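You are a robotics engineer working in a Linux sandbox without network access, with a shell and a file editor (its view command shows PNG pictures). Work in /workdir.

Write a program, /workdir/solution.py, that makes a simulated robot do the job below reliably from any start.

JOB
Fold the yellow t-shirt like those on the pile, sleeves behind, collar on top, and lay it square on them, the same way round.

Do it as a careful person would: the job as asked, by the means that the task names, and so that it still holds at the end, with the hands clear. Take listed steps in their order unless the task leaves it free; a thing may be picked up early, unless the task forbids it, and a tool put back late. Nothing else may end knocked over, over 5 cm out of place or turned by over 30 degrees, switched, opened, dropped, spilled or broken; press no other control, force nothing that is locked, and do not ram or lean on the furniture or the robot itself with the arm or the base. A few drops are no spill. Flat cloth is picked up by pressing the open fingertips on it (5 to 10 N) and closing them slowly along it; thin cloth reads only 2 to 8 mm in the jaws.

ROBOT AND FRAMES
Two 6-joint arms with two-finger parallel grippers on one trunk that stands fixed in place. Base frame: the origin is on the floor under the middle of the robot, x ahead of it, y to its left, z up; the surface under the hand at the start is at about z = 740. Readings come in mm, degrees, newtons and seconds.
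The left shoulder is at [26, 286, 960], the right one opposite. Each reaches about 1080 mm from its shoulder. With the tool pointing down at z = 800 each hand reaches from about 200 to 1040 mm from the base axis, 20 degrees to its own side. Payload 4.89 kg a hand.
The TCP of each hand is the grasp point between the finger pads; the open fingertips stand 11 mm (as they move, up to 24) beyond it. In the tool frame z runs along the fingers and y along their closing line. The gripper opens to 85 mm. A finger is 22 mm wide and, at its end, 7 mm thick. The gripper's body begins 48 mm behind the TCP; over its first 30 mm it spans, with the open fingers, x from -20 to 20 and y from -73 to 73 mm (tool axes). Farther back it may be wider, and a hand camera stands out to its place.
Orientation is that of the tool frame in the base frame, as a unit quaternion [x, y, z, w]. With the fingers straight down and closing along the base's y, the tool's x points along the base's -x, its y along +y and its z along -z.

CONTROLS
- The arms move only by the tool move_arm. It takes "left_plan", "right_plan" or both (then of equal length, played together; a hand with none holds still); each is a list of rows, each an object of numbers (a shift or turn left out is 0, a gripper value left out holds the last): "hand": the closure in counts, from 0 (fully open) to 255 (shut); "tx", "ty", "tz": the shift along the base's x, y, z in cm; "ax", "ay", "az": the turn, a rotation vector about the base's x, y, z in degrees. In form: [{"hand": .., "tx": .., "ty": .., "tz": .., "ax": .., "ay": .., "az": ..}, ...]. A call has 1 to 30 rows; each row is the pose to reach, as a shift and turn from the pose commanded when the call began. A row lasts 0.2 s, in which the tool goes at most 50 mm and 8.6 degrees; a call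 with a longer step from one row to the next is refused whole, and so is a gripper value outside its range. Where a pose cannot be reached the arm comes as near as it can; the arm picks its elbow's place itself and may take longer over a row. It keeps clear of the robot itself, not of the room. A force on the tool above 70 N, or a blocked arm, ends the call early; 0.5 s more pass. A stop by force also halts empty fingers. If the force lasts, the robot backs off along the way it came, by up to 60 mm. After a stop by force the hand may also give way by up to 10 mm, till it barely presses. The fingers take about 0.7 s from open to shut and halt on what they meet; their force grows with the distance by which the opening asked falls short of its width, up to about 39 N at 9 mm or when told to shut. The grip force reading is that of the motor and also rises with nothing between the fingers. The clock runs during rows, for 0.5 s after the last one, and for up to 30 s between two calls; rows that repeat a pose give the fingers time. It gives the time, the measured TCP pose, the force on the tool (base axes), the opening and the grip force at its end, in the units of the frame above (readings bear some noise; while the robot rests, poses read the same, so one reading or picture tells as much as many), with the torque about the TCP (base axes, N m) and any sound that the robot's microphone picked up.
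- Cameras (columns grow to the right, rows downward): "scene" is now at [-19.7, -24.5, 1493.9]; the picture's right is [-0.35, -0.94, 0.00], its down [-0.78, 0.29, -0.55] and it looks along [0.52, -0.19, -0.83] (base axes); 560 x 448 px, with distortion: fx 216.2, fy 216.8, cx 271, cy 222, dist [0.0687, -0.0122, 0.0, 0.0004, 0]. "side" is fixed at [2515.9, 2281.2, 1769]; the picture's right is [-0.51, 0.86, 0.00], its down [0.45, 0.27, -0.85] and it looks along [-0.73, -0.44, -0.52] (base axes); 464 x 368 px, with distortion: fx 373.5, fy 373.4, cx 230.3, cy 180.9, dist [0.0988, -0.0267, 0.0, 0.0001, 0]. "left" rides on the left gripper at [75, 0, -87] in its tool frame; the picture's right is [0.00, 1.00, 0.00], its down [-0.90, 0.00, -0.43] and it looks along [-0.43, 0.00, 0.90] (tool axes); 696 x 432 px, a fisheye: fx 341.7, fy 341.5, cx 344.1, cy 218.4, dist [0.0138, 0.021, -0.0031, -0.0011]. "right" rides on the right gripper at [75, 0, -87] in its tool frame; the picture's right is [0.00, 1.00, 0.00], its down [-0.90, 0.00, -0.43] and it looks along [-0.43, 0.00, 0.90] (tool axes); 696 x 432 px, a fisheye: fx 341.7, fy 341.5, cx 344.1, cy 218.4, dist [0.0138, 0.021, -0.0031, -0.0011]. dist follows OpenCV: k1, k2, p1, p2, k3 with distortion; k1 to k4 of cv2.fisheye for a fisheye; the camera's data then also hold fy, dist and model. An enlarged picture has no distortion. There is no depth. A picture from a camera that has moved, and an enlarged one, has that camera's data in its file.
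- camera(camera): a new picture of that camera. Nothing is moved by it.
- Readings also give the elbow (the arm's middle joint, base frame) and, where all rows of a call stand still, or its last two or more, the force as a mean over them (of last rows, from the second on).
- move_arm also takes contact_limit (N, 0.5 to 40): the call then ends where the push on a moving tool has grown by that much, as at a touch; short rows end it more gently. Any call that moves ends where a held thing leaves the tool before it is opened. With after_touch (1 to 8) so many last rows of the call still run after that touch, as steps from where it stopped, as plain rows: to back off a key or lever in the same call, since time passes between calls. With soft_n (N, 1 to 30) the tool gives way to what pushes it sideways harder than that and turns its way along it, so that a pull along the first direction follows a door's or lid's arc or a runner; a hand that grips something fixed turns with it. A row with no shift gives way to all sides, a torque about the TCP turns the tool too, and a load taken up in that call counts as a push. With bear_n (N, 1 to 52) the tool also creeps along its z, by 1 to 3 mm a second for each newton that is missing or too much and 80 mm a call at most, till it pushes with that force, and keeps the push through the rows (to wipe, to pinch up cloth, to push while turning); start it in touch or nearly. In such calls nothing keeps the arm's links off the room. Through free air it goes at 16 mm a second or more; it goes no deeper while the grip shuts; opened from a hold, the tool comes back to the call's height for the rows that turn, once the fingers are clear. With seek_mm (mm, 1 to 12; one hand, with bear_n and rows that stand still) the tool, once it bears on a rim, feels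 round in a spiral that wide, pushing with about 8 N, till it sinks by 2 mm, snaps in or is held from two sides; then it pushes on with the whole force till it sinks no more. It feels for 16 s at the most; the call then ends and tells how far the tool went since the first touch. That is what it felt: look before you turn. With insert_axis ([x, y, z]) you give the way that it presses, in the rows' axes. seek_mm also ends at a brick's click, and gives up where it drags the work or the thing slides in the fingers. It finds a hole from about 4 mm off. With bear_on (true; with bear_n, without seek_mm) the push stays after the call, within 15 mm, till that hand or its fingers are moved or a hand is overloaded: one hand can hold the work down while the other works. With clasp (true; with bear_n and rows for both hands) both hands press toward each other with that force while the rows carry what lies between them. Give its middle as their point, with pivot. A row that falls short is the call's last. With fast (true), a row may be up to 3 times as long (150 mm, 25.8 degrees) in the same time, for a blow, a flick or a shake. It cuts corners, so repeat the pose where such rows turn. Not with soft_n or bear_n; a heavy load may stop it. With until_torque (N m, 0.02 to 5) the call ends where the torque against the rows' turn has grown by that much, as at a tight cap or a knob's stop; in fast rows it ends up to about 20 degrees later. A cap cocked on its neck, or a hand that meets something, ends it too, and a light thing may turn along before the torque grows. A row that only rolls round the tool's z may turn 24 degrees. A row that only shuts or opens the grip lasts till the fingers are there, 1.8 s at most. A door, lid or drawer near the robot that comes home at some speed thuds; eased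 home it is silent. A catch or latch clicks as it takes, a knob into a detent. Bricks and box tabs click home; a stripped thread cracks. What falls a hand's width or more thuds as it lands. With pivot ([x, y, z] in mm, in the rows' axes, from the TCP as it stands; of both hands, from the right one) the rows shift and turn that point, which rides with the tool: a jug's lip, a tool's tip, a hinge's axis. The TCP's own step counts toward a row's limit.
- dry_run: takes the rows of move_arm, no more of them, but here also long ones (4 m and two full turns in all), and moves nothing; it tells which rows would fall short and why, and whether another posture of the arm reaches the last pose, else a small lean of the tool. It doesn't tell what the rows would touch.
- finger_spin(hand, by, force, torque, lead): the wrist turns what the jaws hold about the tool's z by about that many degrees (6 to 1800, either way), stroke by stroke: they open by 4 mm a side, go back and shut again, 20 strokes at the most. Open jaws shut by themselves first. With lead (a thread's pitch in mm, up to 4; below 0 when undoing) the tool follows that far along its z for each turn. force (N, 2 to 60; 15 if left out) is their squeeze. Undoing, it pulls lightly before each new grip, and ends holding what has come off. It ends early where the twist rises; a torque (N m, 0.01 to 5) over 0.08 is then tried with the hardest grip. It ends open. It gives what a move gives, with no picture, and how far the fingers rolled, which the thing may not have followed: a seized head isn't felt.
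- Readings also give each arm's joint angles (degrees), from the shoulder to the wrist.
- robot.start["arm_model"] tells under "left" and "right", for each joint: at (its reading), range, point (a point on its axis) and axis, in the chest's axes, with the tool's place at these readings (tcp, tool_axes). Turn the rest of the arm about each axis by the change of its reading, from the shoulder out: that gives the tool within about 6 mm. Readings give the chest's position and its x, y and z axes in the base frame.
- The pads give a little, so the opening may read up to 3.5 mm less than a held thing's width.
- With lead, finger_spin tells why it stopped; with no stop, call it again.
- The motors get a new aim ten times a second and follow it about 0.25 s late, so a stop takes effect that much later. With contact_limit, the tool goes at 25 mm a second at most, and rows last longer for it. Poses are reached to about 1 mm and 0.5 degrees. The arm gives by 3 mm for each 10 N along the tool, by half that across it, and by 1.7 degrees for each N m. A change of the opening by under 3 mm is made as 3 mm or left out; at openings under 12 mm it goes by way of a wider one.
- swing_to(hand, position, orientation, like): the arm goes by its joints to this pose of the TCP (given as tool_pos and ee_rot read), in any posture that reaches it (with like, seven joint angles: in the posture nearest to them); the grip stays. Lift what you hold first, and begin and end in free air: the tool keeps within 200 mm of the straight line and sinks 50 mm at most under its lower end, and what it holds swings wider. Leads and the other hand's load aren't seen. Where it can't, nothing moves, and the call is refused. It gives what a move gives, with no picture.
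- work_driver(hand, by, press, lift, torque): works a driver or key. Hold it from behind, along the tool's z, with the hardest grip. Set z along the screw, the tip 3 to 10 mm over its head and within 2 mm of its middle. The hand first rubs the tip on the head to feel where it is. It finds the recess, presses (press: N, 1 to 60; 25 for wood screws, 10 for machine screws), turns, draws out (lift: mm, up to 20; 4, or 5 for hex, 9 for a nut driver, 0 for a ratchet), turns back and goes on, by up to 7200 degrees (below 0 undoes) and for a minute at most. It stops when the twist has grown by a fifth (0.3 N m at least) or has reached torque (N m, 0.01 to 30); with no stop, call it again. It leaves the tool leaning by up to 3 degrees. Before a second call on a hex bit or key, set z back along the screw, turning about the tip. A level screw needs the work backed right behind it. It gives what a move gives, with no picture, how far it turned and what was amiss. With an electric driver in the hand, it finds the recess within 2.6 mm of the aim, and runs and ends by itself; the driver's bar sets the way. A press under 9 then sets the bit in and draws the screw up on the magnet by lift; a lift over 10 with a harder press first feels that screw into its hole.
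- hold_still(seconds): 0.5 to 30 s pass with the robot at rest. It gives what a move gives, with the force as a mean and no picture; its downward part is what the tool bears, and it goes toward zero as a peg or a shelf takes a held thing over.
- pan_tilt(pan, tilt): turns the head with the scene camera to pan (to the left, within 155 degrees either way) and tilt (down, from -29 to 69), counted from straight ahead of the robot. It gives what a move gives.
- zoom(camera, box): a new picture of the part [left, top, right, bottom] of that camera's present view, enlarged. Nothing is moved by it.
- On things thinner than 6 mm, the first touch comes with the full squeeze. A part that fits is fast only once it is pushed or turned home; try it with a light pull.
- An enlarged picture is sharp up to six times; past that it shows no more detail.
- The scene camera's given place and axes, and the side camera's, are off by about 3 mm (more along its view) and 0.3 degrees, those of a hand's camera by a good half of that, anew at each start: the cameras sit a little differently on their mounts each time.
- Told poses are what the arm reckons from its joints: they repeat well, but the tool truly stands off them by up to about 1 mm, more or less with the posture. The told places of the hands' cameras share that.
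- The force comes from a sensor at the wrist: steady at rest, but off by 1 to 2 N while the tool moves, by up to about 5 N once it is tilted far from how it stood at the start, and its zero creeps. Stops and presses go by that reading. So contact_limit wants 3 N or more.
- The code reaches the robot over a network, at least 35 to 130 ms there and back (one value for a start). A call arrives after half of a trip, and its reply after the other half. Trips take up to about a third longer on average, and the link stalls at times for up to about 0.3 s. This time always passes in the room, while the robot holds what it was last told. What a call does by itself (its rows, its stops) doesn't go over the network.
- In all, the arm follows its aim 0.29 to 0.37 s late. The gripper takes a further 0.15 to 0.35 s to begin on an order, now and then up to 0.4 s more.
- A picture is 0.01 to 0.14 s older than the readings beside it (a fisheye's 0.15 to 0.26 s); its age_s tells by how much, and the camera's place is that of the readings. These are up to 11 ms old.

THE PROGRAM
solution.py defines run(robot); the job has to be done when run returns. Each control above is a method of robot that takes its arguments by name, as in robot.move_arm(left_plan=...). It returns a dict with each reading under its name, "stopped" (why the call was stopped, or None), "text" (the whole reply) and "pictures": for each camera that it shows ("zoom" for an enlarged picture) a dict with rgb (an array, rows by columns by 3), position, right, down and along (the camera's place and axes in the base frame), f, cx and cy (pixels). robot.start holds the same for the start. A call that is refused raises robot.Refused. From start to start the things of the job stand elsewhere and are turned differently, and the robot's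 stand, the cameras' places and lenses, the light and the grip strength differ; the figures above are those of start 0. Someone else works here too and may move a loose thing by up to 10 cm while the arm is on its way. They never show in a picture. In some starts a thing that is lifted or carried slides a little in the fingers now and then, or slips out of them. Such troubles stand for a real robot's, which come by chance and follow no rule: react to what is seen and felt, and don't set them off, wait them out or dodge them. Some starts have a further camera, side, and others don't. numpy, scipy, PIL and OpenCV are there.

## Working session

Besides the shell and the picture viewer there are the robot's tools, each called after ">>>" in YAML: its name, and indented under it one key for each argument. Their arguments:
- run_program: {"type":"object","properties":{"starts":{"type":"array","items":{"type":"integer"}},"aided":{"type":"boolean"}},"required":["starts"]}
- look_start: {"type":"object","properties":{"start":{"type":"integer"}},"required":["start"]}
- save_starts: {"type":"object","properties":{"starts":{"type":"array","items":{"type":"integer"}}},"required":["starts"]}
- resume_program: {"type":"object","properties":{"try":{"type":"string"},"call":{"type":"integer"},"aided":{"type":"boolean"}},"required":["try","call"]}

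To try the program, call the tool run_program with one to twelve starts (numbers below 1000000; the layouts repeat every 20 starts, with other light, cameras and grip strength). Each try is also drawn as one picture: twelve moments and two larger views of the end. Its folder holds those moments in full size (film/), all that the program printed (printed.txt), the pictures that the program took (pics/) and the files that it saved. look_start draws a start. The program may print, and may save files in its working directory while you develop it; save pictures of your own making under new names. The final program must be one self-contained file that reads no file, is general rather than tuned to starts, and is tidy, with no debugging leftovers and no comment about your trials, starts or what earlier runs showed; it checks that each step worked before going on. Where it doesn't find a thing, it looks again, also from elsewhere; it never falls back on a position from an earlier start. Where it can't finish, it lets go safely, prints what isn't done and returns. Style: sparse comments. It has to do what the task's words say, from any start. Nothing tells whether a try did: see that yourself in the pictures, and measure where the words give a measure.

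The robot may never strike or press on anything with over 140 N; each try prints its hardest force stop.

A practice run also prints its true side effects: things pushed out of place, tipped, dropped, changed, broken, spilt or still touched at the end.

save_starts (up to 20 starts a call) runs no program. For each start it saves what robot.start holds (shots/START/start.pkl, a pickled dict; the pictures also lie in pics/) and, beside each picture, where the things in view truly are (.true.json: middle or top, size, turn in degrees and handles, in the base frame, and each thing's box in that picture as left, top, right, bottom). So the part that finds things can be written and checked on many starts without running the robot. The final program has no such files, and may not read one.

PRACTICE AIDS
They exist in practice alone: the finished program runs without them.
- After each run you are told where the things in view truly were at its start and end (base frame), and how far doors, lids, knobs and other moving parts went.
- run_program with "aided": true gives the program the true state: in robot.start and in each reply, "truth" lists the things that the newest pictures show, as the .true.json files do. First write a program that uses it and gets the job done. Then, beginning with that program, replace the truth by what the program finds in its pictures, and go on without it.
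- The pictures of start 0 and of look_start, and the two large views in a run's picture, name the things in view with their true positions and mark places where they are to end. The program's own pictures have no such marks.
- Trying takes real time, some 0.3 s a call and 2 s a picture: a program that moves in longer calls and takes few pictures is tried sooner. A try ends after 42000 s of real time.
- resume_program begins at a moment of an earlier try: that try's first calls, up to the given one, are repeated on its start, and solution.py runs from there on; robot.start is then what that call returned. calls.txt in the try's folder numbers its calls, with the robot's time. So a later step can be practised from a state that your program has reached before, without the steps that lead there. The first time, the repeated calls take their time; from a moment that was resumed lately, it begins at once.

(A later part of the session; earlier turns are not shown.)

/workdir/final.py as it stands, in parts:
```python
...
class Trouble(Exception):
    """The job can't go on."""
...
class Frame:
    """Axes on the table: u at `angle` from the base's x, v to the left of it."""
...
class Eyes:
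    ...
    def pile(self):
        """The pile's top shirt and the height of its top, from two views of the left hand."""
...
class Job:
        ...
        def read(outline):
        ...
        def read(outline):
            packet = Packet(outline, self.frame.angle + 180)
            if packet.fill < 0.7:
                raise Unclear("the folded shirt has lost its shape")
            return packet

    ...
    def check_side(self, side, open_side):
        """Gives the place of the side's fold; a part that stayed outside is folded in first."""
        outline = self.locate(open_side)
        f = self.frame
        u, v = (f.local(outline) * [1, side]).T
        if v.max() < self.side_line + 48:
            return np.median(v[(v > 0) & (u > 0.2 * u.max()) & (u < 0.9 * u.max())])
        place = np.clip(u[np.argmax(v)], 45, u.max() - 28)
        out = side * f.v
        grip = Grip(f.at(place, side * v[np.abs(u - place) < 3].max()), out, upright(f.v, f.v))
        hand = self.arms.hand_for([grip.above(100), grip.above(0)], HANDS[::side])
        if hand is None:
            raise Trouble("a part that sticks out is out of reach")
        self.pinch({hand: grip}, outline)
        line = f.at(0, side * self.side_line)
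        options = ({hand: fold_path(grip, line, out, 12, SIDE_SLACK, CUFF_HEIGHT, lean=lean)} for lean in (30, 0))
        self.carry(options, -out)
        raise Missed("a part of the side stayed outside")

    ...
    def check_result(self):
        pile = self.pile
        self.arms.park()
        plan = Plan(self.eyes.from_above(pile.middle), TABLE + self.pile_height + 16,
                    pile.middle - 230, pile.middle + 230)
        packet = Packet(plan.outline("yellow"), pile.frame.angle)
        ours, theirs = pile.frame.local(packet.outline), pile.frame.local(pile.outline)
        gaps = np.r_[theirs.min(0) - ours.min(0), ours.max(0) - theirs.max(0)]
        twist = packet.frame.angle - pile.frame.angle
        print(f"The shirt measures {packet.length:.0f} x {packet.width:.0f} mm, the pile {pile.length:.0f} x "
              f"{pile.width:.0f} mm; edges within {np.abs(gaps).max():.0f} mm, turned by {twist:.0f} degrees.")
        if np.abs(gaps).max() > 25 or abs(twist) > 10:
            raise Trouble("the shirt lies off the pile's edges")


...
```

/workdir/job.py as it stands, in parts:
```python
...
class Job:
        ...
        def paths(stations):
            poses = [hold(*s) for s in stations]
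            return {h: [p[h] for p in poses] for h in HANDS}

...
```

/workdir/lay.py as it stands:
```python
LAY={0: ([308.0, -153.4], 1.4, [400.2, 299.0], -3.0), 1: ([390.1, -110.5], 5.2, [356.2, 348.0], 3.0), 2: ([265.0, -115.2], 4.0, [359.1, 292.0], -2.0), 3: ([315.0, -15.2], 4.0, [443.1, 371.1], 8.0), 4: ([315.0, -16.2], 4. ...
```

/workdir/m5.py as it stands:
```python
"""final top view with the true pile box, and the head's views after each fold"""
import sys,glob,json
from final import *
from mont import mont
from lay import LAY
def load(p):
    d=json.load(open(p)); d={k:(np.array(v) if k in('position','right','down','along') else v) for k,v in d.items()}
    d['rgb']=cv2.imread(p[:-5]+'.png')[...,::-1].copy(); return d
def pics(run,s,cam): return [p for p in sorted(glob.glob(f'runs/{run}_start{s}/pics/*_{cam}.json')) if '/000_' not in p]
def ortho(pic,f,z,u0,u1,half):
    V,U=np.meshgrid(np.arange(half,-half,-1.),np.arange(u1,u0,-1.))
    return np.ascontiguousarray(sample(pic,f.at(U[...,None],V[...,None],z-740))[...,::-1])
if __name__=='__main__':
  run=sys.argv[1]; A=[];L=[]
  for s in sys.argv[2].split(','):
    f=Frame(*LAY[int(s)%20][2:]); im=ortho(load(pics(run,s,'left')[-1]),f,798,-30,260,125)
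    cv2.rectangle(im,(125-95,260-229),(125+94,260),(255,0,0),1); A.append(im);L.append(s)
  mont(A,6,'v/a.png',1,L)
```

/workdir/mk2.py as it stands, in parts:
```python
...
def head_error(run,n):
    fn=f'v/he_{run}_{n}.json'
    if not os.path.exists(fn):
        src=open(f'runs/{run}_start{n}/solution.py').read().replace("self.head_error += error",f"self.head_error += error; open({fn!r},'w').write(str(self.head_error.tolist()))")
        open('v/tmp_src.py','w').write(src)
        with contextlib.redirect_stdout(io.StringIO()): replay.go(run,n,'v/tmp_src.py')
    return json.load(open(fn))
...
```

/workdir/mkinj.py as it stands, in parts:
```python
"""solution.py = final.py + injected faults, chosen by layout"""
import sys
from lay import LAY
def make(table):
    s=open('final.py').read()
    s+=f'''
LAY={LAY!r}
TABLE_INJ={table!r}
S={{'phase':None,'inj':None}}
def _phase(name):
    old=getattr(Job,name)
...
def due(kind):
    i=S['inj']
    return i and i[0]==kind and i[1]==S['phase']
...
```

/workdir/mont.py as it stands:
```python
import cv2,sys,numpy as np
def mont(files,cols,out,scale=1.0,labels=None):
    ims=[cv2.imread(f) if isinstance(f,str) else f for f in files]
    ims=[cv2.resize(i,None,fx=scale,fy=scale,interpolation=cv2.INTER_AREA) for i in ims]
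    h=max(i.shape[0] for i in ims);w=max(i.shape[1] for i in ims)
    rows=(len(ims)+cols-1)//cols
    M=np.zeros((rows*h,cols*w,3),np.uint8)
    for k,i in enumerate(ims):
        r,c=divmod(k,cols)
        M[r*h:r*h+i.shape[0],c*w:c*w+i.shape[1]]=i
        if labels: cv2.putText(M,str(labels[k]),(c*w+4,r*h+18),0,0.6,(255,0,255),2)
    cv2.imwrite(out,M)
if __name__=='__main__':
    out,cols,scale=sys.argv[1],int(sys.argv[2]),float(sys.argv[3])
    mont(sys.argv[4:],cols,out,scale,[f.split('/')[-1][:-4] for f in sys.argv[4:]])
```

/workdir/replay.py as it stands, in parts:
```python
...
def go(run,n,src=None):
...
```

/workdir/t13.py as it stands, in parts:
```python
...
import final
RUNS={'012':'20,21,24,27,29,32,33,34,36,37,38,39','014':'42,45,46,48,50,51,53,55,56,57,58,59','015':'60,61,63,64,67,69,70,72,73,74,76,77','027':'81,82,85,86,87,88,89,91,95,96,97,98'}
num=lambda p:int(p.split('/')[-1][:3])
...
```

>>> run_program:
  starts: [3,5,7,9,14,15,16,17,19,6,2,12]
  aided: true

```text
start 3: the program ran to its end; ended at 154 s after 135 calls; force stops 0; side effects: none; picture: runs/041_start3/film.png
truly, at the start (base frame, mm): yellow t-shirt middle [534.0, 0.0, 742.0], its own corners (two of the hem, then the upper outer ends) [[753.0, 182.0, 742.0], [777.0, -150.0, 742.0], [437.0, -260.0, 743.0], [402.0, 243.0, 743.0]], the middle of its top edge [332.0, -14.0, 742.0], 100% lying open; jam jar middle [593.0, -409.0, 773.0], turned -90.0 degrees; jam jar middle [514.0, -452.0, 773.0], turned -90.0 degrees; jam jar middle [593.0, -495.0, 773.0], turned -90.0 degrees; folded t-shirt middle [556.0, 387.0, 771.0], turned -82.0 degrees; jar clip middle [438.0, -414.0, 760.0], turned -84.0 degrees; folded t-shirt middle [567.0, 397.0, 750.0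], turned -85.0 degrees; jam jar middle [514.0, -538.0, 773.0], turned -90.0 degrees; jam jar middle [593.0, -581.0, 773.0], turned -90.0 degrees; jar clip middle [438.0, -510.0, 760.0], turned -94.0 degrees; jar clip middle [359.0, -462.0, 760.0], turned -97.0 degrees; jar clip middle [438.0, -606.0, 760.0], turned -81.0 degrees; jar clip middle [359.0, -558.0, 760.0], turned -87.0 degrees; washing basket middle [840.0, 365.0, 777.0], turned -88.0 degrees
truly, at the end (base frame, mm): yellow t-shirt middle [547.0, 389.0, 796.0], its own corners (two of the hem, then the upper outer ends) [[625.0, 445.0, 788.0], [635.0, 364.0, 786.0], [593.0, 447.0, 809.0], [586.0, 340.0, 795.0]], the middle of its top edge [659.0, 415.0, 783.0], 27% lying open; jam jar middle [593.0, -409.0, 773.0], turned -90.0 degrees; folded t-shirt middle [555.0, 387.0, 771.0], turned -82.0 degrees; folded t-shirt middle [567.0, 397.0, 750.0], turned -85.0 degrees; jam jar middle [514.0, -452.0, 773.0], turned -90.0 degrees; jam jar middle [593.0, -495.0, 773.0], turned -90.0 degrees; jar clip middle [438.0, -414.0, 760.0], turned -84.0 degrees; jam jar middle [514.0, -538.0, 773.0], turned -90.0 degrees; jam jar middle [593.0, -581.0, 773.0], turned -90.0 degrees; jar clip middle [438.0, -510.0, 760.0], turned -94.0 degrees; washing basket middle [840.0, 365.0, 777.0], turned -88.0 degrees; jar clip middle [359.0, -462.0, 760.0], turned -97.0 degrees; jar clip middle [438.0, -606.0, 760.0], turned -81.0 degrees; jar clip middle [359.0, -558.0, 760.0], turned -87.0 degrees
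INJ 3 ('shirt', 'fold_first_side', (60, -50))
Trying again: the shirt has been moved.
The shirt measures 229 x 179 mm, the pile 219 x 177 mm; edges within 11 mm, turned by 1 degrees.

start 5: the program ran to its end; ended at 151 s after 128 calls; force stops 0; side effects: none; picture: runs/041_start5/film.png
truly, at the start (base frame, mm): yellow t-shirt middle [540.0, 2.0, 742.0], its own corners (two of the hem, then the upper outer ends) [[758.0, 185.0, 742.0], [783.0, -147.0, 742.0], [444.0, -259.0, 743.0], [407.0, 245.0, 743.0]], the middle of its top edge [338.0, -14.0, 742.0], 100% lying open; jam jar middle [593.0, -359.0, 773.0], turned -90.0 degrees; jar clip middle [438.0, -364.0, 760.0], turned -84.0 degrees; jam jar middle [514.0, -402.0, 773.0], turned -90.0 degrees; folded t-shirt middle [546.0, 440.0, 771.0], turned -88.0 degrees; folded t-shirt middle [556.0, 444.0, 750.0], turned -91.0 degrees; jam jar middle [593.0, -445.0, 773.0], turned -90.0 degrees; jar clip middle [359.0, -412.0, 760.0], turned -97.0 degrees; jar clip middle [438.0, -460.0, 760.0], turned -94.0 degrees; washing basket middle [840.0, 415.0, 777.0], turned -88.0 degrees; jam jar middle [514.0, -488.0, 773.0], turned -90.0 degrees; jam jar middle [593.0, -531.0, 773.0], turned -90.0 degrees
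truly, at the end (base frame, mm): yellow t-shirt middle [533.0, 438.0, 796.0], its own corners (two of the hem, then the upper outer ends) [[629.0, 474.0, 792.0], [626.0, 416.0, 786.0], [570.0, 498.0, 803.0], [576.0, 384.0, 791.0]], the middle of its top edge [648.0, 427.0, 783.0], 26% lying open; jam jar middle [593.0, -359.0, 773.0], turned -90.0 degrees; jam jar middle [514.0, -402.0, 773.0], turned -90.0 degrees; jam jar middle [593.0, -445.0, 773.0], turned -90.0 degrees; folded t-shirt middle [546.0, 440.0, 771.0], turned -88.0 degrees; folded t-shirt middle [556.0, 444.0, 750.0], turned -91.0 degrees; jam jar middle [514.0, -488.0, 773.0], turned -90.0 degrees; jar clip middle [438.0, -364.0, 760.0], turned -84.0 degrees; jam jar middle [593.0, -531.0, 773.0], turned -90.0 degrees; jar clip middle [438.0, -460.0, 760.0], turned -94.0 degrees; jar clip middle [359.0, -412.0, 760.0], turned -97.0 degrees; washing basket middle [840.0, 415.0, 777.0], turned -88.0 degrees; jar clip middle [438.0, -556.0, 760.0], turned -81.0 degrees; jar clip middle [359.0, -508.0, 760.0], turned -87.0 degrees
INJ 5 ('shirt', 'fold_second_side', (-40, 30))
Trying again: the shirt has been moved.
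The shirt measures 223 x 175 mm, the pile 217 x 176 mm; edges within 6 mm, turned by -3 degrees.

start 7: the program ran to its end; ended at 138 s after 128 calls; force stops 0; side effects: none; picture: runs/041_start7/film.png
truly, at the start (base frame, mm): yellow t-shirt middle [584.0, 0.0, 742.0], its own corners (two of the hem, then the upper outer ends) [[803.0, 182.0, 742.0], [827.0, -150.0, 742.0], [487.0, -260.0, 743.0], [452.0, 244.0, 743.0]], the middle of its top edge [382.0, -14.0, 742.0], 100% lying open; folded t-shirt middle [522.0, 381.0, 771.0], turned -88.0 degrees; jam jar middle [643.0, -409.0, 773.0], turned -90.0 degrees; folded t-shirt middle [532.0, 386.0, 750.0], turned -91.0 degrees; jam jar middle [564.0, -452.0, 773.0], turned -90.0 degrees; jam jar middle [643.0, -495.0, 773.0], turned -90.0 degrees; jar clip middle [488.0, -413.0, 760.0], turned -84.0 degrees; jam jar middle [564.0, -538.0, 773.0], turned -90.0 degrees; washing basket middle [890.0, 365.0, 777.0], turned -88.0 degrees; jam jar middle [643.0, -581.0, 773.0], turned -90.0 degrees; jar clip middle [488.0, -510.0, 760.0], turned -94.0 degrees; jar clip middle [409.0, -462.0, 760.0], turned -97.0 degrees
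truly, at the end (base frame, mm): yellow t-shirt middle [520.0, 388.0, 795.0], its own corners (two of the hem, then the upper outer ends) [[609.0, 454.0, 790.0], [605.0, 343.0, 786.0], [570.0, 437.0, 797.0], [583.0, 357.0, 790.0]], the middle of its top edge [637.0, 389.0, 783.0], 29% lying open; jam jar middle [643.0, -409.0, 773.0], turned -90.0 degrees; folded t-shirt middle [522.0, 381.0, 771.0], turned -88.0 degrees; jam jar middle [564.0, -452.0, 773.0], turned -90.0 degrees; folded t-shirt middle [532.0, 386.0, 750.0], turned -91.0 degrees; jar clip middle [488.0, -413.0, 760.0], turned -84.0 degrees; jam jar middle [643.0, -495.0, 773.0], turned -90.0 degrees; jam jar middle [564.0, -538.0, 773.0], turned -90.0 degrees; jar clip middle [488.0, -510.0, 760.0], turned -94.0 degrees; jar clip middle [409.0, -462.0, 760.0], turned -97.0 degrees; jam jar middle [643.0, -581.0, 773.0], turned -90.0 degrees; washing basket middle [890.0, 365.0, 777.0], turned -88.0 degrees; jar clip middle [409.0, -558.0, 760.0], turned -87.0 degrees; jar clip middle [488.0, -606.0, 760.0], turned -81.0 degrees
INJ 7 ('shirt', 'fold_across', (-50, 10))
Trying again: the shirt has been moved.
The shirt measures 227 x 186 mm, the pile 219 x 177 mm; edges within 17 mm, turned by 3 degrees.

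start 9: the program ran to its end; ended at 146 s after 135 calls; force stops 0; side effects: none; picture: runs/041_start9/film.png
truly, at the start (base frame, mm): yellow t-shirt middle [634.0, 0.0, 742.0], its own corners (two of the hem, then the upper outer ends) [[853.0, 182.0, 742.0], [877.0, -150.0, 742.0], [537.0, -260.0, 743.0], [502.0, 243.0, 743.0]], the middle of its top edge [432.0, -15.0, 742.0], 100% lying open; jam jar middle [693.0, -409.0, 773.0], turned -90.0 degrees; folded t-shirt middle [623.0, 394.0, 771.0], turned -88.0 degrees; jar clip middle [538.0, -414.0, 760.0], turned -84.0 degrees; jam jar middle [614.0, -452.0, 773.0], turned -90.0 degrees; folded t-shirt middle [634.0, 399.0, 750.0], turned -90.0 degrees; jam jar middle [693.0, -495.0, 773.0], turned -90.0 degrees; jar clip middle [459.0, -462.0, 760.0], turned -97.0 degrees; jar clip middle [538.0, -510.0, 760.0], turned -94.0 degrees; jam jar middle [614.0, -538.0, 773.0], turned -90.0 degrees
truly, at the end (base frame, mm): yellow t-shirt middle [623.0, 394.0, 797.0], its own corners (two of the hem, then the upper outer ends) [[717.0, 453.0, 789.0], [705.0, 351.0, 787.0], [673.0, 454.0, 804.0], [661.0, 366.0, 790.0]], the middle of its top edge [741.0, 402.0, 778.0], 27% lying open; folded t-shirt middle [623.0, 394.0, 771.0], turned -88.0 degrees; jam jar middle [693.0, -409.0, 773.0], turned -90.0 degrees; jam jar middle [614.0, -452.0, 773.0], turned -90.0 degrees; jar clip middle [538.0, -414.0, 760.0], turned -84.0 degrees; folded t-shirt middle [634.0, 399.0, 750.0], turned -90.0 degrees; jam jar middle [693.0, -495.0, 773.0], turned -90.0 degrees; jar clip middle [538.0, -510.0, 760.0], turned -94.0 degrees; jar clip middle [459.0, -462.0, 760.0], turned -97.0 degrees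; jam jar middle [614.0, -538.0, 773.0], turned -90.0 degrees; jam jar middle [693.0, -581.0, 773.0], turned -90.0 degrees; jar clip middle [459.0, -558.0, 760.0], turned -87.0 degrees; jar clip middle [538.0, -606.0, 760.0], turned -81.0 degrees; washing basket middle [940.0, 365.0, 777.0], turned -88.0 degrees
INJ 9 ('shirt', 'stack', (20, -70))
Trying again: the shirt has been moved.
The shirt measures 224 x 177 mm, the pile 218 x 177 mm; edges within 12 mm, turned by -1 degrees.

start 14: the program ran to its end; ended at 134 s after 120 calls; force stops 0; side effects: none; picture: runs/041_start14/film.png
truly, at the start (base frame, mm): yellow t-shirt middle [568.0, 45.0, 742.0], its own corners (two of the hem, then the upper outer ends) [[768.0, 248.0, 742.0], [824.0, -80.0, 742.0], [497.0, -223.0, 743.0], [412.0, 275.0, 743.0]], the middle of its top edge [368.0, 11.0, 742.0], 100% lying open; folded t-shirt middle [528.0, 469.0, 771.0], turned -86.0 degrees; jam jar middle [643.0, -309.0, 773.0], turned -90.0 degrees; folded t-shirt middle [541.0, 476.0, 750.0], turned -88.0 degrees; jam jar middle [564.0, -352.0, 773.0], turned -90.0 degrees; jam jar middle [643.0, -395.0, 773.0], turned -90.0 degrees; jar clip middle [488.0, -313.0, 760.0], turned -84.0 degrees; washing basket middle [890.0, 465.0, 777.0], turned -88.0 degrees; jam jar middle [564.0, -438.0, 773.0], turned -90.0 degrees; jar clip middle [488.0, -410.0, 760.0], turned -94.0 degrees; jam jar middle [643.0, -481.0, 773.0], turned -90.0 degrees; jar clip middle [409.0, -362.0, 760.0], turned -97.0 degrees
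truly, at the end (base frame, mm): yellow t-shirt middle [525.0, 467.0, 796.0], its own corners (two of the hem, then the upper outer ends) [[611.0, 514.0, 790.0], [608.0, 435.0, 788.0], [573.0, 525.0, 797.0], [583.0, 420.0, 797.0]], the middle of its top edge [646.0, 471.0, 781.0], 27% lying open; jam jar middle [564.0, -352.0, 773.0], turned -90.0 degrees; jam jar middle [643.0, -309.0, 773.0], turned -90.0 degrees; jam jar middle [643.0, -395.0, 773.0], turned -90.0 degrees; jam jar middle [564.0, -438.0, 773.0], turned -90.0 degrees; jar clip middle [488.0, -313.0, 760.0], turned -84.0 degrees; jar clip middle [488.0, -410.0, 760.0], turned -94.0 degrees; jam jar middle [643.0, -481.0, 773.0], turned -90.0 degrees; folded t-shirt middle [528.0, 469.0, 771.0], turned -86.0 degrees; folded t-shirt middle [541.0, 476.0, 750.0], turned -88.0 degrees; jar clip middle [409.0, -362.0, 760.0], turned -97.0 degrees; jar clip middle [488.0, -506.0, 760.0], turned -81.0 degrees; jar clip middle [409.0, -458.0, 760.0], turned -87.0 degrees; washing basket middle [890.0, 465.0, 777.0], turned -88.0 degrees; cooker rack middle [520.0, -680.0, 761.0], turned -90.0 degrees; leaflet middle [819.0, -680.0, 873.0], turned -90.0 degrees
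INJ 14 ('pile', 'stack', (-50, -60, 8))
The shirt measures 231 x 176 mm, the pile 217 x 177 mm; edges within 19 mm, turned by -1 degrees.

start 15: the program ran to its end; ended at 123 s after 120 calls; force stops 0; side effects: none; picture: runs/041_start15/film.png
truly, at the start (base frame, mm): yellow t-shirt middle [534.0, -50.0, 742.0], its own corners (two of the hem, then the upper outer ends) [[753.0, 132.0, 742.0], [777.0, -200.0, 742.0], [437.0, -310.0, 743.0], [402.0, 193.0, 743.0]], the middle of its top edge [332.0, -65.0, 742.0], 100% lying open; folded t-shirt middle [554.0, 338.0, 771.0], turned -85.0 degrees; folded t-shirt middle [566.0, 346.0, 750.0], turned -87.0 degrees; jam jar middle [593.0, -459.0, 773.0], turned -90.0 degrees; jam jar middle [514.0, -502.0, 773.0], turned -90.0 degrees; jam jar middle [593.0, -545.0, 773.0], turned -90.0 degrees; jar clip middle [438.0, -464.0, 760.0], turned -84.0 degrees; jam jar middle [514.0, -588.0, 773.0], turned -90.0 degrees; washing basket middle [840.0, 315.0, 777.0], turned -88.0 degrees; jam jar middle [593.0, -631.0, 773.0], turned -90.0 degrees; jar clip middle [438.0, -560.0, 760.0], turned -94.0 degrees; jar clip middle [359.0, -512.0, 760.0], turned -97.0 degrees; jar clip middle [438.0, -656.0, 760.0], turned -81.0 degrees; jar clip middle [359.0, -608.0, 760.0], turned -87.0 degrees
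truly, at the end (base frame, mm): yellow t-shirt middle [539.0, 338.0, 794.0], its own corners (two of the hem, then the upper outer ends) [[636.0, 401.0, 786.0], [609.0, 292.0, 793.0], [609.0, 250.0, 783.0], [589.0, 330.0, 787.0]], the middle of its top edge [652.0, 390.0, 784.0], 31% lying open; folded t-shirt middle [554.0, 338.0, 771.0], turned -85.0 degrees; folded t-shirt middle [566.0, 346.0, 750.0], turned -87.0 degrees; jam jar middle [593.0, -459.0, 773.0], turned -90.0 degrees; jam jar middle [514.0, -502.0, 773.0], turned -90.0 degrees; jam jar middle [593.0, -545.0, 773.0], turned -90.0 degrees; jar clip middle [438.0, -464.0, 760.0], turned -84.0 degrees; washing basket middle [840.0, 315.0, 777.0], turned -88.0 degrees; jam jar middle [514.0, -588.0, 773.0], turned -90.0 degrees; jar clip middle [438.0, -560.0, 760.0], turned -94.0 degrees; jam jar middle [593.0, -631.0, 773.0], turned -90.0 degrees; jar clip middle [359.0, -512.0, 760.0], turned -97.0 degrees; jar clip middle [438.0, -656.0, 760.0], turned -81.0 degrees; jar clip middle [359.0, -608.0, 760.0], turned -87.0 degrees
INJ 15 ('slip', 'fold_first_side', 1, ['left'], 6)
slipped ['right']
The shirt measures 236 x 214 mm, the pile 219 x 177 mm; edges within 23 mm, turned by -0 degrees.

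start 16: the program ran to its end; ended at 136 s after 116 calls; force stops 0; side effects: none; picture: runs/041_start16/film.png
truly, at the start (base frame, mm): yellow t-shirt middle [645.0, -53.0, 742.0], its own corners (two of the hem, then the upper outer ends) [[876.0, 114.0, 742.0], [877.0, -219.0, 742.0], [531.0, -306.0, 743.0], [530.0, 199.0, 743.0]], the middle of its top edge [442.0, -53.0, 742.0], 100% lying open; folded t-shirt middle [659.0, 362.0, 771.0], turned -94.0 degrees; folded t-shirt middle [669.0, 361.0, 750.0], turned -97.0 degrees; jam jar middle [693.0, -409.0, 773.0], turned -90.0 degrees; jam jar middle [614.0, -452.0, 773.0], turned -90.0 degrees; jar clip middle [538.0, -414.0, 760.0], turned -84.0 degrees; jam jar middle [693.0, -495.0, 773.0], turned -90.0 degrees; jam jar middle [614.0, -538.0, 773.0], turned -90.0 degrees; jar clip middle [538.0, -510.0, 760.0], turned -94.0 degrees; jar clip middle [459.0, -462.0, 760.0], turned -97.0 degrees; jam jar middle [693.0, -581.0, 773.0], turned -90.0 degrees
truly, at the end (base frame, mm): yellow t-shirt middle [652.0, 358.0, 796.0], its own corners (two of the hem, then the upper outer ends) [[749.0, 414.0, 791.0], [735.0, 306.0, 788.0], [707.0, 401.0, 798.0], [676.0, 288.0, 802.0]], the middle of its top edge [767.0, 334.0, 783.0], 26% lying open; folded t-shirt middle [659.0, 362.0, 771.0], turned -94.0 degrees; jam jar middle [693.0, -409.0, 773.0], turned -90.0 degrees; jam jar middle [614.0, -452.0, 773.0], turned -90.0 degrees; jar clip middle [538.0, -414.0, 760.0], turned -84.0 degrees; folded t-shirt middle [669.0, 361.0, 750.0], turned -97.0 degrees; jam jar middle [693.0, -495.0, 773.0], turned -90.0 degrees; jar clip middle [538.0, -510.0, 760.0], turned -94.0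 degrees; jar clip middle [459.0, -462.0, 760.0], turned -97.0 degrees; jam jar middle [614.0, -538.0, 773.0], turned -90.0 degrees; jam jar middle [693.0, -581.0, 773.0], turned -90.0 degrees; jar clip middle [459.0, -558.0, 760.0], turned -87.0 degrees; jar clip middle [538.0, -606.0, 760.0], turned -81.0 degrees; washing basket middle [940.0, 365.0, 777.0], turned -88.0 degrees
INJ 16 ('slip', 'fold_second_side', 1, ['left'], 5)
slipped ['right']
The shirt measures 227 x 174 mm, the pile 218 x 176 mm; edges within 13 mm, turned by -3 degrees.

start 17: the program ran to its end; ended at 125 s after 107 calls; force stops 0; side effects: none; picture: runs/041_start17/film.png
truly, at the start (base frame, mm): yellow t-shirt middle [559.0, 63.0, 742.0], its own corners (two of the hem, then the upper outer ends) [[778.0, 245.0, 742.0], [802.0, -87.0, 742.0], [462.0, -197.0, 742.0], [427.0, 306.0, 742.0]], the middle of its top edge [357.0, 48.0, 742.0], 100% lying open; folded t-shirt middle [516.0, 494.0, 771.0], turned -87.0 degrees; folded t-shirt middle [527.0, 499.0, 750.0], turned -90.0 degrees; jam jar middle [593.0, -309.0, 773.0], turned -90.0 degrees; jar clip middle [438.0, -314.0, 760.0], turned -84.0 degrees; jam jar middle [514.0, -352.0, 773.0], turned -90.0 degrees; jam jar middle [593.0, -395.0, 773.0], turned -90.0 degrees; jar clip middle [359.0, -362.0, 760.0], turned -97.0 degrees; jar clip middle [438.0, -410.0, 760.0], turned -94.0 degrees; jam jar middle [514.0, -438.0, 773.0], turned -90.0 degrees
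truly, at the end (base frame, mm): yellow t-shirt middle [578.0, 82.0, 749.0], its own corners (two of the hem, then the upper outer ends) [[772.0, 155.0, 790.0], [594.0, 96.0, 765.0], [472.0, 135.0, 756.0], [491.0, -6.0, 764.0]], the middle of its top edge [391.0, 52.0, 742.0], 42% lying open; jam jar middle [593.0, -309.0, 773.0], turned -90.0 degrees; jam jar middle [593.0, -395.0, 773.0], turned -90.0 degrees; jam jar middle [514.0, -352.0, 773.0], turned -90.0 degrees; jam jar middle [514.0, -438.0, 773.0], turned -90.0 degrees; jam jar middle [593.0, -481.0, 773.0], turned -90.0 degrees; jar clip middle [438.0, -314.0, 760.0], turned -84.0 degrees; folded t-shirt middle [516.0, 494.0, 771.0], turned -87.0 degrees; jar clip middle [438.0, -410.0, 760.0], turned -94.0 degrees; folded t-shirt middle [527.0, 499.0, 750.0], turned -90.0 degrees; jar clip middle [438.0, -506.0, 760.0], turned -81.0 degrees; jar clip middle [359.0, -362.0, 760.0], turned -97.0 degrees; jar clip middle [359.0, -458.0, 760.0], turned -87.0 degrees; washing basket middle [840.0, 465.0, 777.0], turned -88.0 degrees; leaflet middle [769.0, -680.0, 873.0], turned -90.0 degrees
INJ 17 ('slip', 'fold_across', 1, ['right'], 7)
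slipped ['left']
Trying again: the cloth slipped from the fingers.
Trying again: the cloth's edge isn't under the hand.
Trying again: the cloth's edge isn't under the hand.
Stopped: the cloth's edge isn't under the hand. Not done: folding the shirt across, laying it square on the pile.

start 19: the program ran to its end; ended at 160 s after 148 calls; force stops 0; side effects: none; picture: runs/041_start19/film.png
truly, at the start (base frame, mm): yellow t-shirt middle [513.0, -17.0, 742.0], its own corners (two of the hem, then the upper outer ends) [[730.0, 168.0, 742.0], [757.0, -163.0, 742.0], [419.0, -277.0, 743.0], [378.0, 226.0, 743.0]], the middle of its top edge [311.0, -33.0, 742.0], 100% lying open; jam jar middle [543.0, -359.0, 773.0], turned -90.0 degrees; folded t-shirt middle [466.0, 426.0, 771.0], turned -96.0 degrees; folded t-shirt middle [475.0, 423.0, 750.0], turned -98.0 degrees; jam jar middle [464.0, -402.0, 773.0], turned -90.0 degrees; jar clip middle [388.0, -364.0, 760.0], turned -84.0 degrees; jam jar middle [543.0, -445.0, 773.0], turned -90.0 degrees; washing basket middle [790.0, 415.0, 777.0], turned -88.0 degrees; jam jar middle [464.0, -488.0, 773.0], turned -90.0 degrees; jar clip middle [388.0, -460.0, 760.0], turned -94.0 degrees; jar clip middle [309.0, -412.0, 760.0], turned -97.0 degrees; jam jar middle [543.0, -531.0, 773.0], turned -90.0 degrees
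truly, at the end (base frame, mm): yellow t-shirt middle [447.0, 429.0, 796.0], its own corners (two of the hem, then the upper outer ends) [[542.0, 463.0, 786.0], [527.0, 380.0, 784.0], [502.0, 481.0, 803.0], [489.0, 365.0, 803.0]], the middle of its top edge [562.0, 405.0, 783.0], 26% lying open; jam jar middle [543.0, -359.0, 773.0], turned -90.0 degrees; jam jar middle [543.0, -445.0, 773.0], turned -90.0 degrees; jam jar middle [464.0, -402.0, 773.0], turned -90.0 degrees; folded t-shirt middle [466.0, 426.0, 771.0], turned -96.0 degrees; folded t-shirt middle [475.0, 423.0, 750.0], turned -98.0 degrees; jam jar middle [464.0, -488.0, 773.0], turned -90.0 degrees; jam jar middle [543.0, -531.0, 773.0], turned -90.0 degrees; washing basket middle [790.0, 415.0, 777.0], turned -88.0 degrees; jar clip middle [388.0, -364.0, 760.0], turned -84.0 degrees; jar clip middle [388.0, -460.0, 760.0], turned -94.0 degrees; jar clip middle [309.0, -412.0, 760.0], turned -97.0 degrees; jar clip middle [388.0, -556.0, 760.0], turned -81.0 degrees; jar clip middle [309.0, -508.0, 760.0], turned -87.0 degrees
INJ 19 ('slip', 'stack', 1, ['left'], 5)
slipped ['right']
Trying again: the cloth slipped from the fingers.
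The shirt measures 229 x 172 mm, the pile 217 x 177 mm; edges within 13 mm, turned by -5 degrees.

start 6: the program ran to its end; ended at 134 s after 125 calls; force stops 0; side effects: none; picture: runs/041_start6/film.png
truly, at the start (base frame, mm): yellow t-shirt middle [487.0, 15.0, 742.0], its own corners (two of the hem, then the upper outer ends) [[707.0, 196.0, 742.0], [729.0, -137.0, 742.0], [389.0, -245.0, 743.0], [356.0, 259.0, 743.0]], the middle of its top edge [285.0, 2.0, 742.0], 100% lying open; washing basket middle [790.0, 415.0, 777.0], turned -88.0 degrees; folded t-shirt middle [484.0, 438.0, 771.0], turned -94.0 degrees; folded t-shirt middle [494.0, 437.0, 750.0], turned -97.0 degrees; jam jar middle [543.0, -359.0, 773.0], turned -90.0 degrees; jam jar middle [464.0, -402.0, 773.0], turned -90.0 degrees; jar clip middle [388.0, -364.0, 760.0], turned -84.0 degrees; jam jar middle [543.0, -445.0, 773.0], turned -90.0 degrees; jam jar middle [464.0, -488.0, 773.0], turned -90.0 degrees; jar clip middle [388.0, -460.0, 760.0], turned -94.0 degrees; jar clip middle [309.0, -412.0, 760.0], turned -97.0 degrees
truly, at the end (base frame, mm): yellow t-shirt middle [499.0, 482.0, 801.0], its own corners (two of the hem, then the upper outer ends) [[567.0, 528.0, 784.0], [505.0, 458.0, 783.0], [563.0, 503.0, 782.0], [550.0, 455.0, 809.0]], the middle of its top edge [596.0, 509.0, 776.0], 22% lying open; jam jar middle [543.0, -359.0, 773.0], turned -90.0 degrees; jam jar middle [543.0, -445.0, 773.0], turned -90.0 degrees; jam jar middle [464.0, -402.0, 773.0], turned -90.0 degrees; folded t-shirt middle [484.0, 438.0, 771.0], turned -94.0 degrees; folded t-shirt middle [494.0, 437.0, 750.0], turned -97.0 degrees; jam jar middle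 [464.0, -488.0, 773.0], turned -90.0 degrees; jam jar middle [543.0, -531.0, 773.0], turned -90.0 degrees; washing basket middle [790.0, 415.0, 777.0], turned -88.0 degrees; jar clip middle [388.0, -364.0, 760.0], turned -84.0 degrees; jar clip middle [388.0, -460.0, 760.0], turned -94.0 degrees; jar clip middle [309.0, -412.0, 760.0], turned -97.0 degrees; jar clip middle [388.0, -556.0, 760.0], turned -81.0 degrees; jar clip middle [309.0, -508.0, 760.0], turned -87.0 degrees
INJ 6 ('slip', 'stack', 2, ['right'], 1)
slipped ['left']
The shirt measures 198 x 158 mm, the pile 218 x 176 mm; edges within 39 mm, turned by 12 degrees.
Stopped: the shirt lies off the pile's edges. Not done: laying it square on the pile.

start 2: the program ran to its end; ended at 156 s after 131 calls; force stops 0; side effects: none; picture: runs/041_start2/film.png
truly, at the start (base frame, mm): yellow t-shirt middle [484.0, -100.0, 742.0], its own corners (two of the hem, then the upper outer ends) [[703.0, 82.0, 742.0], [727.0, -250.0, 742.0], [387.0, -360.0, 743.0], [352.0, 143.0, 743.0]], the middle of its top edge [282.0, -114.0, 742.0], 100% lying open; jam jar middle [543.0, -509.0, 773.0], turned -90.0 degrees; jam jar middle [543.0, -595.0, 773.0], turned -90.0 degrees; jam jar middle [464.0, -552.0, 773.0], turned -90.0 degrees; folded t-shirt middle [473.0, 288.0, 771.0], turned -92.0 degrees; folded t-shirt middle [483.0, 289.0, 750.0], turned -95.0 degrees; jar clip middle [388.0, -514.0, 760.0], turned -84.0 degrees; jam jar middle [543.0, -681.0, 773.0], turned -90.0 degrees; jam jar middle [464.0, -638.0, 773.0], turned -90.0 degrees; washing basket middle [790.0, 265.0, 777.0], turned -88.0 degrees; jar clip middle [388.0, -610.0, 760.0], turned -94.0 degrees
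truly, at the end (base frame, mm): yellow t-shirt middle [479.0, 298.0, 794.0], its own corners (two of the hem, then the upper outer ends) [[563.0, 387.0, 760.0], [552.0, 234.0, 787.0], [540.0, 334.0, 795.0], [548.0, 285.0, 782.0]], the middle of its top edge [593.0, 283.0, 769.0], 30% lying open; folded t-shirt middle [473.0, 288.0, 771.0], turned -92.0 degrees; folded t-shirt middle [483.0, 289.0, 750.0], turned -95.0 degrees; jam jar middle [543.0, -509.0, 773.0], turned -90.0 degrees; washing basket middle [790.0, 265.0, 777.0], turned -88.0 degrees; jam jar middle [464.0, -552.0, 773.0], turned -90.0 degrees; jam jar middle [543.0, -595.0, 773.0], turned -90.0 degrees; jar clip middle [388.0, -514.0, 760.0], turned -84.0 degrees; jam jar middle [464.0, -638.0, 773.0], turned -90.0 degrees; jam jar middle [543.0, -681.0, 773.0], turned -90.0 degrees; jar clip middle [388.0, -610.0, 760.0], turned -94.0 degrees; jar clip middle [309.0, -562.0, 760.0], turned -97.0 degrees
INJ 2 ('slip', 'stack', 3, ['left'], 7)
slipped ['right']
The shirt measures 221 x 193 mm, the pile 220 x 178 mm; edges within 25 mm, turned by 2 degrees.

start 12: the program ran to its end; ended at 138 s after 129 calls; force stops 0; side effects: none; picture: runs/041_start12/film.png
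truly, at the start (base frame, mm): yellow t-shirt middle [544.0, -67.0, 742.0], its own corners (two of the hem, then the upper outer ends) [[755.0, 126.0, 742.0], [793.0, -205.0, 742.0], [459.0, -330.0, 743.0], [401.0, 171.0, 743.0]], the middle of its top edge [343.0, -90.0, 742.0], 100% lying open; washing basket middle [840.0, 365.0, 777.0], turned -88.0 degrees; jam jar middle [593.0, -409.0, 773.0], turned -90.0 degrees; jam jar middle [593.0, -495.0, 773.0], turned -90.0 degrees; folded t-shirt middle [422.0, 374.0, 771.0], turned -98.0 degrees; folded t-shirt middle [432.0, 371.0, 750.0], turned -100.0 degrees; jam jar middle [514.0, -452.0, 773.0], turned -90.0 degrees; jam jar middle [593.0, -581.0, 773.0], turned -90.0 degrees; jam jar middle [514.0, -538.0, 773.0], turned -90.0 degrees; jar clip middle [438.0, -414.0, 760.0], turned -84.0 degrees; jar clip middle [438.0, -510.0, 760.0], turned -94.0 degrees
truly, at the end (base frame, mm): yellow t-shirt middle [410.0, 368.0, 795.0], its own corners (two of the hem, then the upper outer ends) [[499.0, 402.0, 786.0], [488.0, 317.0, 785.0], [462.0, 424.0, 796.0], [480.0, 323.0, 797.0]], the middle of its top edge [525.0, 331.0, 783.0], 28% lying open; jam jar middle [593.0, -409.0, 773.0], turned -90.0 degrees; jam jar middle [514.0, -452.0, 773.0], turned -90.0 degrees; jam jar middle [593.0, -495.0, 773.0], turned -90.0 degrees; folded t-shirt middle [422.0, 374.0, 771.0], turned -98.0 degrees; jar clip middle [438.0, -414.0, 760.0], turned -84.0 degrees; folded t-shirt middle [432.0, 371.0, 750.0], turned -100.0 degrees; jam jar middle [514.0, -538.0, 773.0], turned -90.0 degrees; jam jar middle [593.0, -581.0, 773.0], turned -90.0 degrees; jar clip middle [438.0, -510.0, 760.0], turned -94.0 degrees;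 washing basket middle [840.0, 365.0, 777.0], turned -88.0 degrees; jar clip middle [359.0, -462.0, 760.0], turned -97.0 degrees; jar clip middle [438.0, -606.0, 760.0], turned -81.0 degrees; jar clip middle [359.0, -558.0, 760.0], turned -87.0 degrees
INJ 12 ('slip', 'fold_across', 1, ['left'], 16)
slipped ['right']
The shirt measures 236 x 178 mm, the pile 217 x 177 mm; edges within 17 mm, turned by -2 degrees.
```

```bash
cd /workdir && python3 m5.py 041 3,5,7,9,14,15,16,17,19,6,2,12 && cp v/a.png v/b.png && python3 - <<'EOF'
from m5 import *
A=[];L=[]
for s,idx in(('15',None),('16',None),('17',None)):
    Zs=pics('041',s,'zoom')
    for p in Zs[3:9]:
        z=load(p); f=Frame(*LAY[int(s)][:2]); A.append(cv2.resize(ortho(z,f,745,-30,490,224),(250,290),interpolation=cv2.INTER_AREA)); L.append(s)
    while len(A)%6: A.append(np.zeros((290,250,3),'u1'));L.append('')
mont(A,6,'v/a.png',1,L)
cv2.imwrite('v/c.png',np.vstack([cv2.imread('v/b.png'),cv2.imread('v/a.png')]))
EOF
```

```text
(no output)
```

View /workdir/v/c.png

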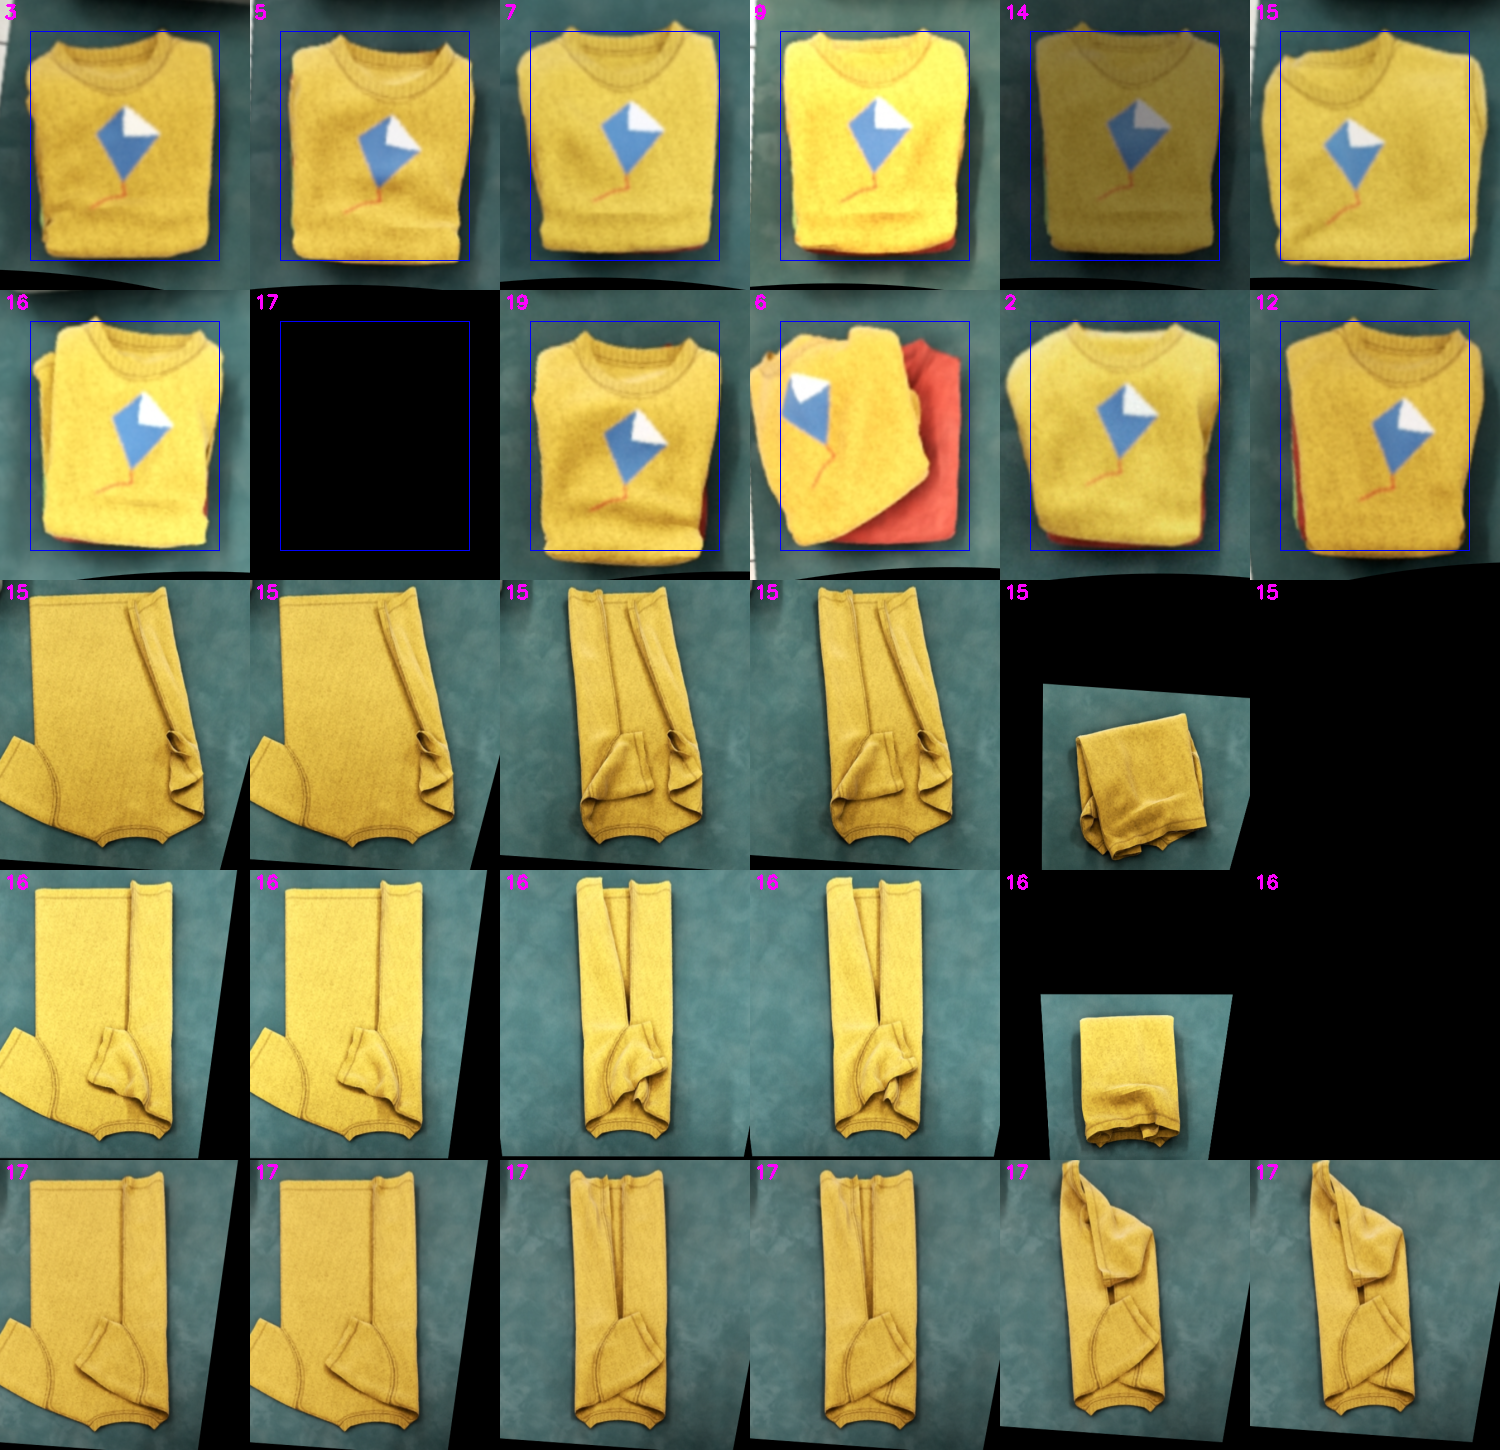

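```bash
cd /workdir && python3 - <<'EOF'
import replay,io,contextlib,re
src=open('final.py').read().replace("        if v.max() < self.side_line + 48:","        open('v/log.txt','a').write('%d '%(v.max()-self.side_line))\n        if v.max() < self.side_line + 48:")
open('v/tmp_src.py','w').write(src); open('v/log.txt','w').close()
for run,ss in(('032','106,107,117,115,110,101,102,108,109,111,116,118'),('015','60,61,63,64,67,69,70,72,73,74,76,77'),('041','15,16')):
    for n in ss.split(','):
        with contextlib.redirect_stdout(io.StringIO()):
            try: replay.go(run,n,'v/tmp_src.py')
            except Exception as e: pass
    open('v/log.txt','a').write('\n')
print(open('v/log.txt').read())
EOF
```

```text
-3 2 6 -2 0 -1 -2 7 2 0 4 -1 0 0 6 5 0 -5 3 2 -3 -1 8 1 
4 1 0 0 -1 1 0 -1 0 -1 -3 1 3 4 7 0 3 0 1 0 -1 7 0 7 
46 12 -4 6 
```

```bash
cd /workdir && python3 - <<'EOF'
s=open('final.py').read()
def rep(a,b):
    global s
    assert s.count(a)==1,a
    s=s.replace(a,b)
rep("self.side_line + 48:","self.side_line + 38:")
rep('''        if np.abs(gaps).max() > 25 or abs(twist) > 10:
            raise Trouble("the shirt lies off the pile's edges")
''','''        if max(abs(packet.length - pile.length), abs(packet.width - pile.width)) > 25:
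            raise Trouble("the shirt isn't the size of the others")
        if np.abs(gaps).max() > 25 or abs(twist) > 10:
            raise Trouble("the shirt lies off the pile's edges")
''')
open('final.py','w').write(s)
s=open('mkinj.py').read()
s=s.replace("import sys\n'''","""import sys
_ir=Job.in_reach
def ir(self,paths,away):
    if due('short') and sys._getframe(1).f_code.co_name=='carry': S['inj']=(); print('forced'); return True
    r=_ir(self,paths,away)
    if S['phase']=='stack': print(int(r),len(paths['left']),end='; ')
    return r
Job.in_reach=ir
'''""")
open('mkinj.py','w').write(s)
import mkinj
mkinj.make({6:('short','stack'),12:('short','stack'),15:('slip','fold_first_side',1,['left'],6),3:('slip','fold_second_side',1,['right'],4)})
EOF
```

```text
(no output)
```

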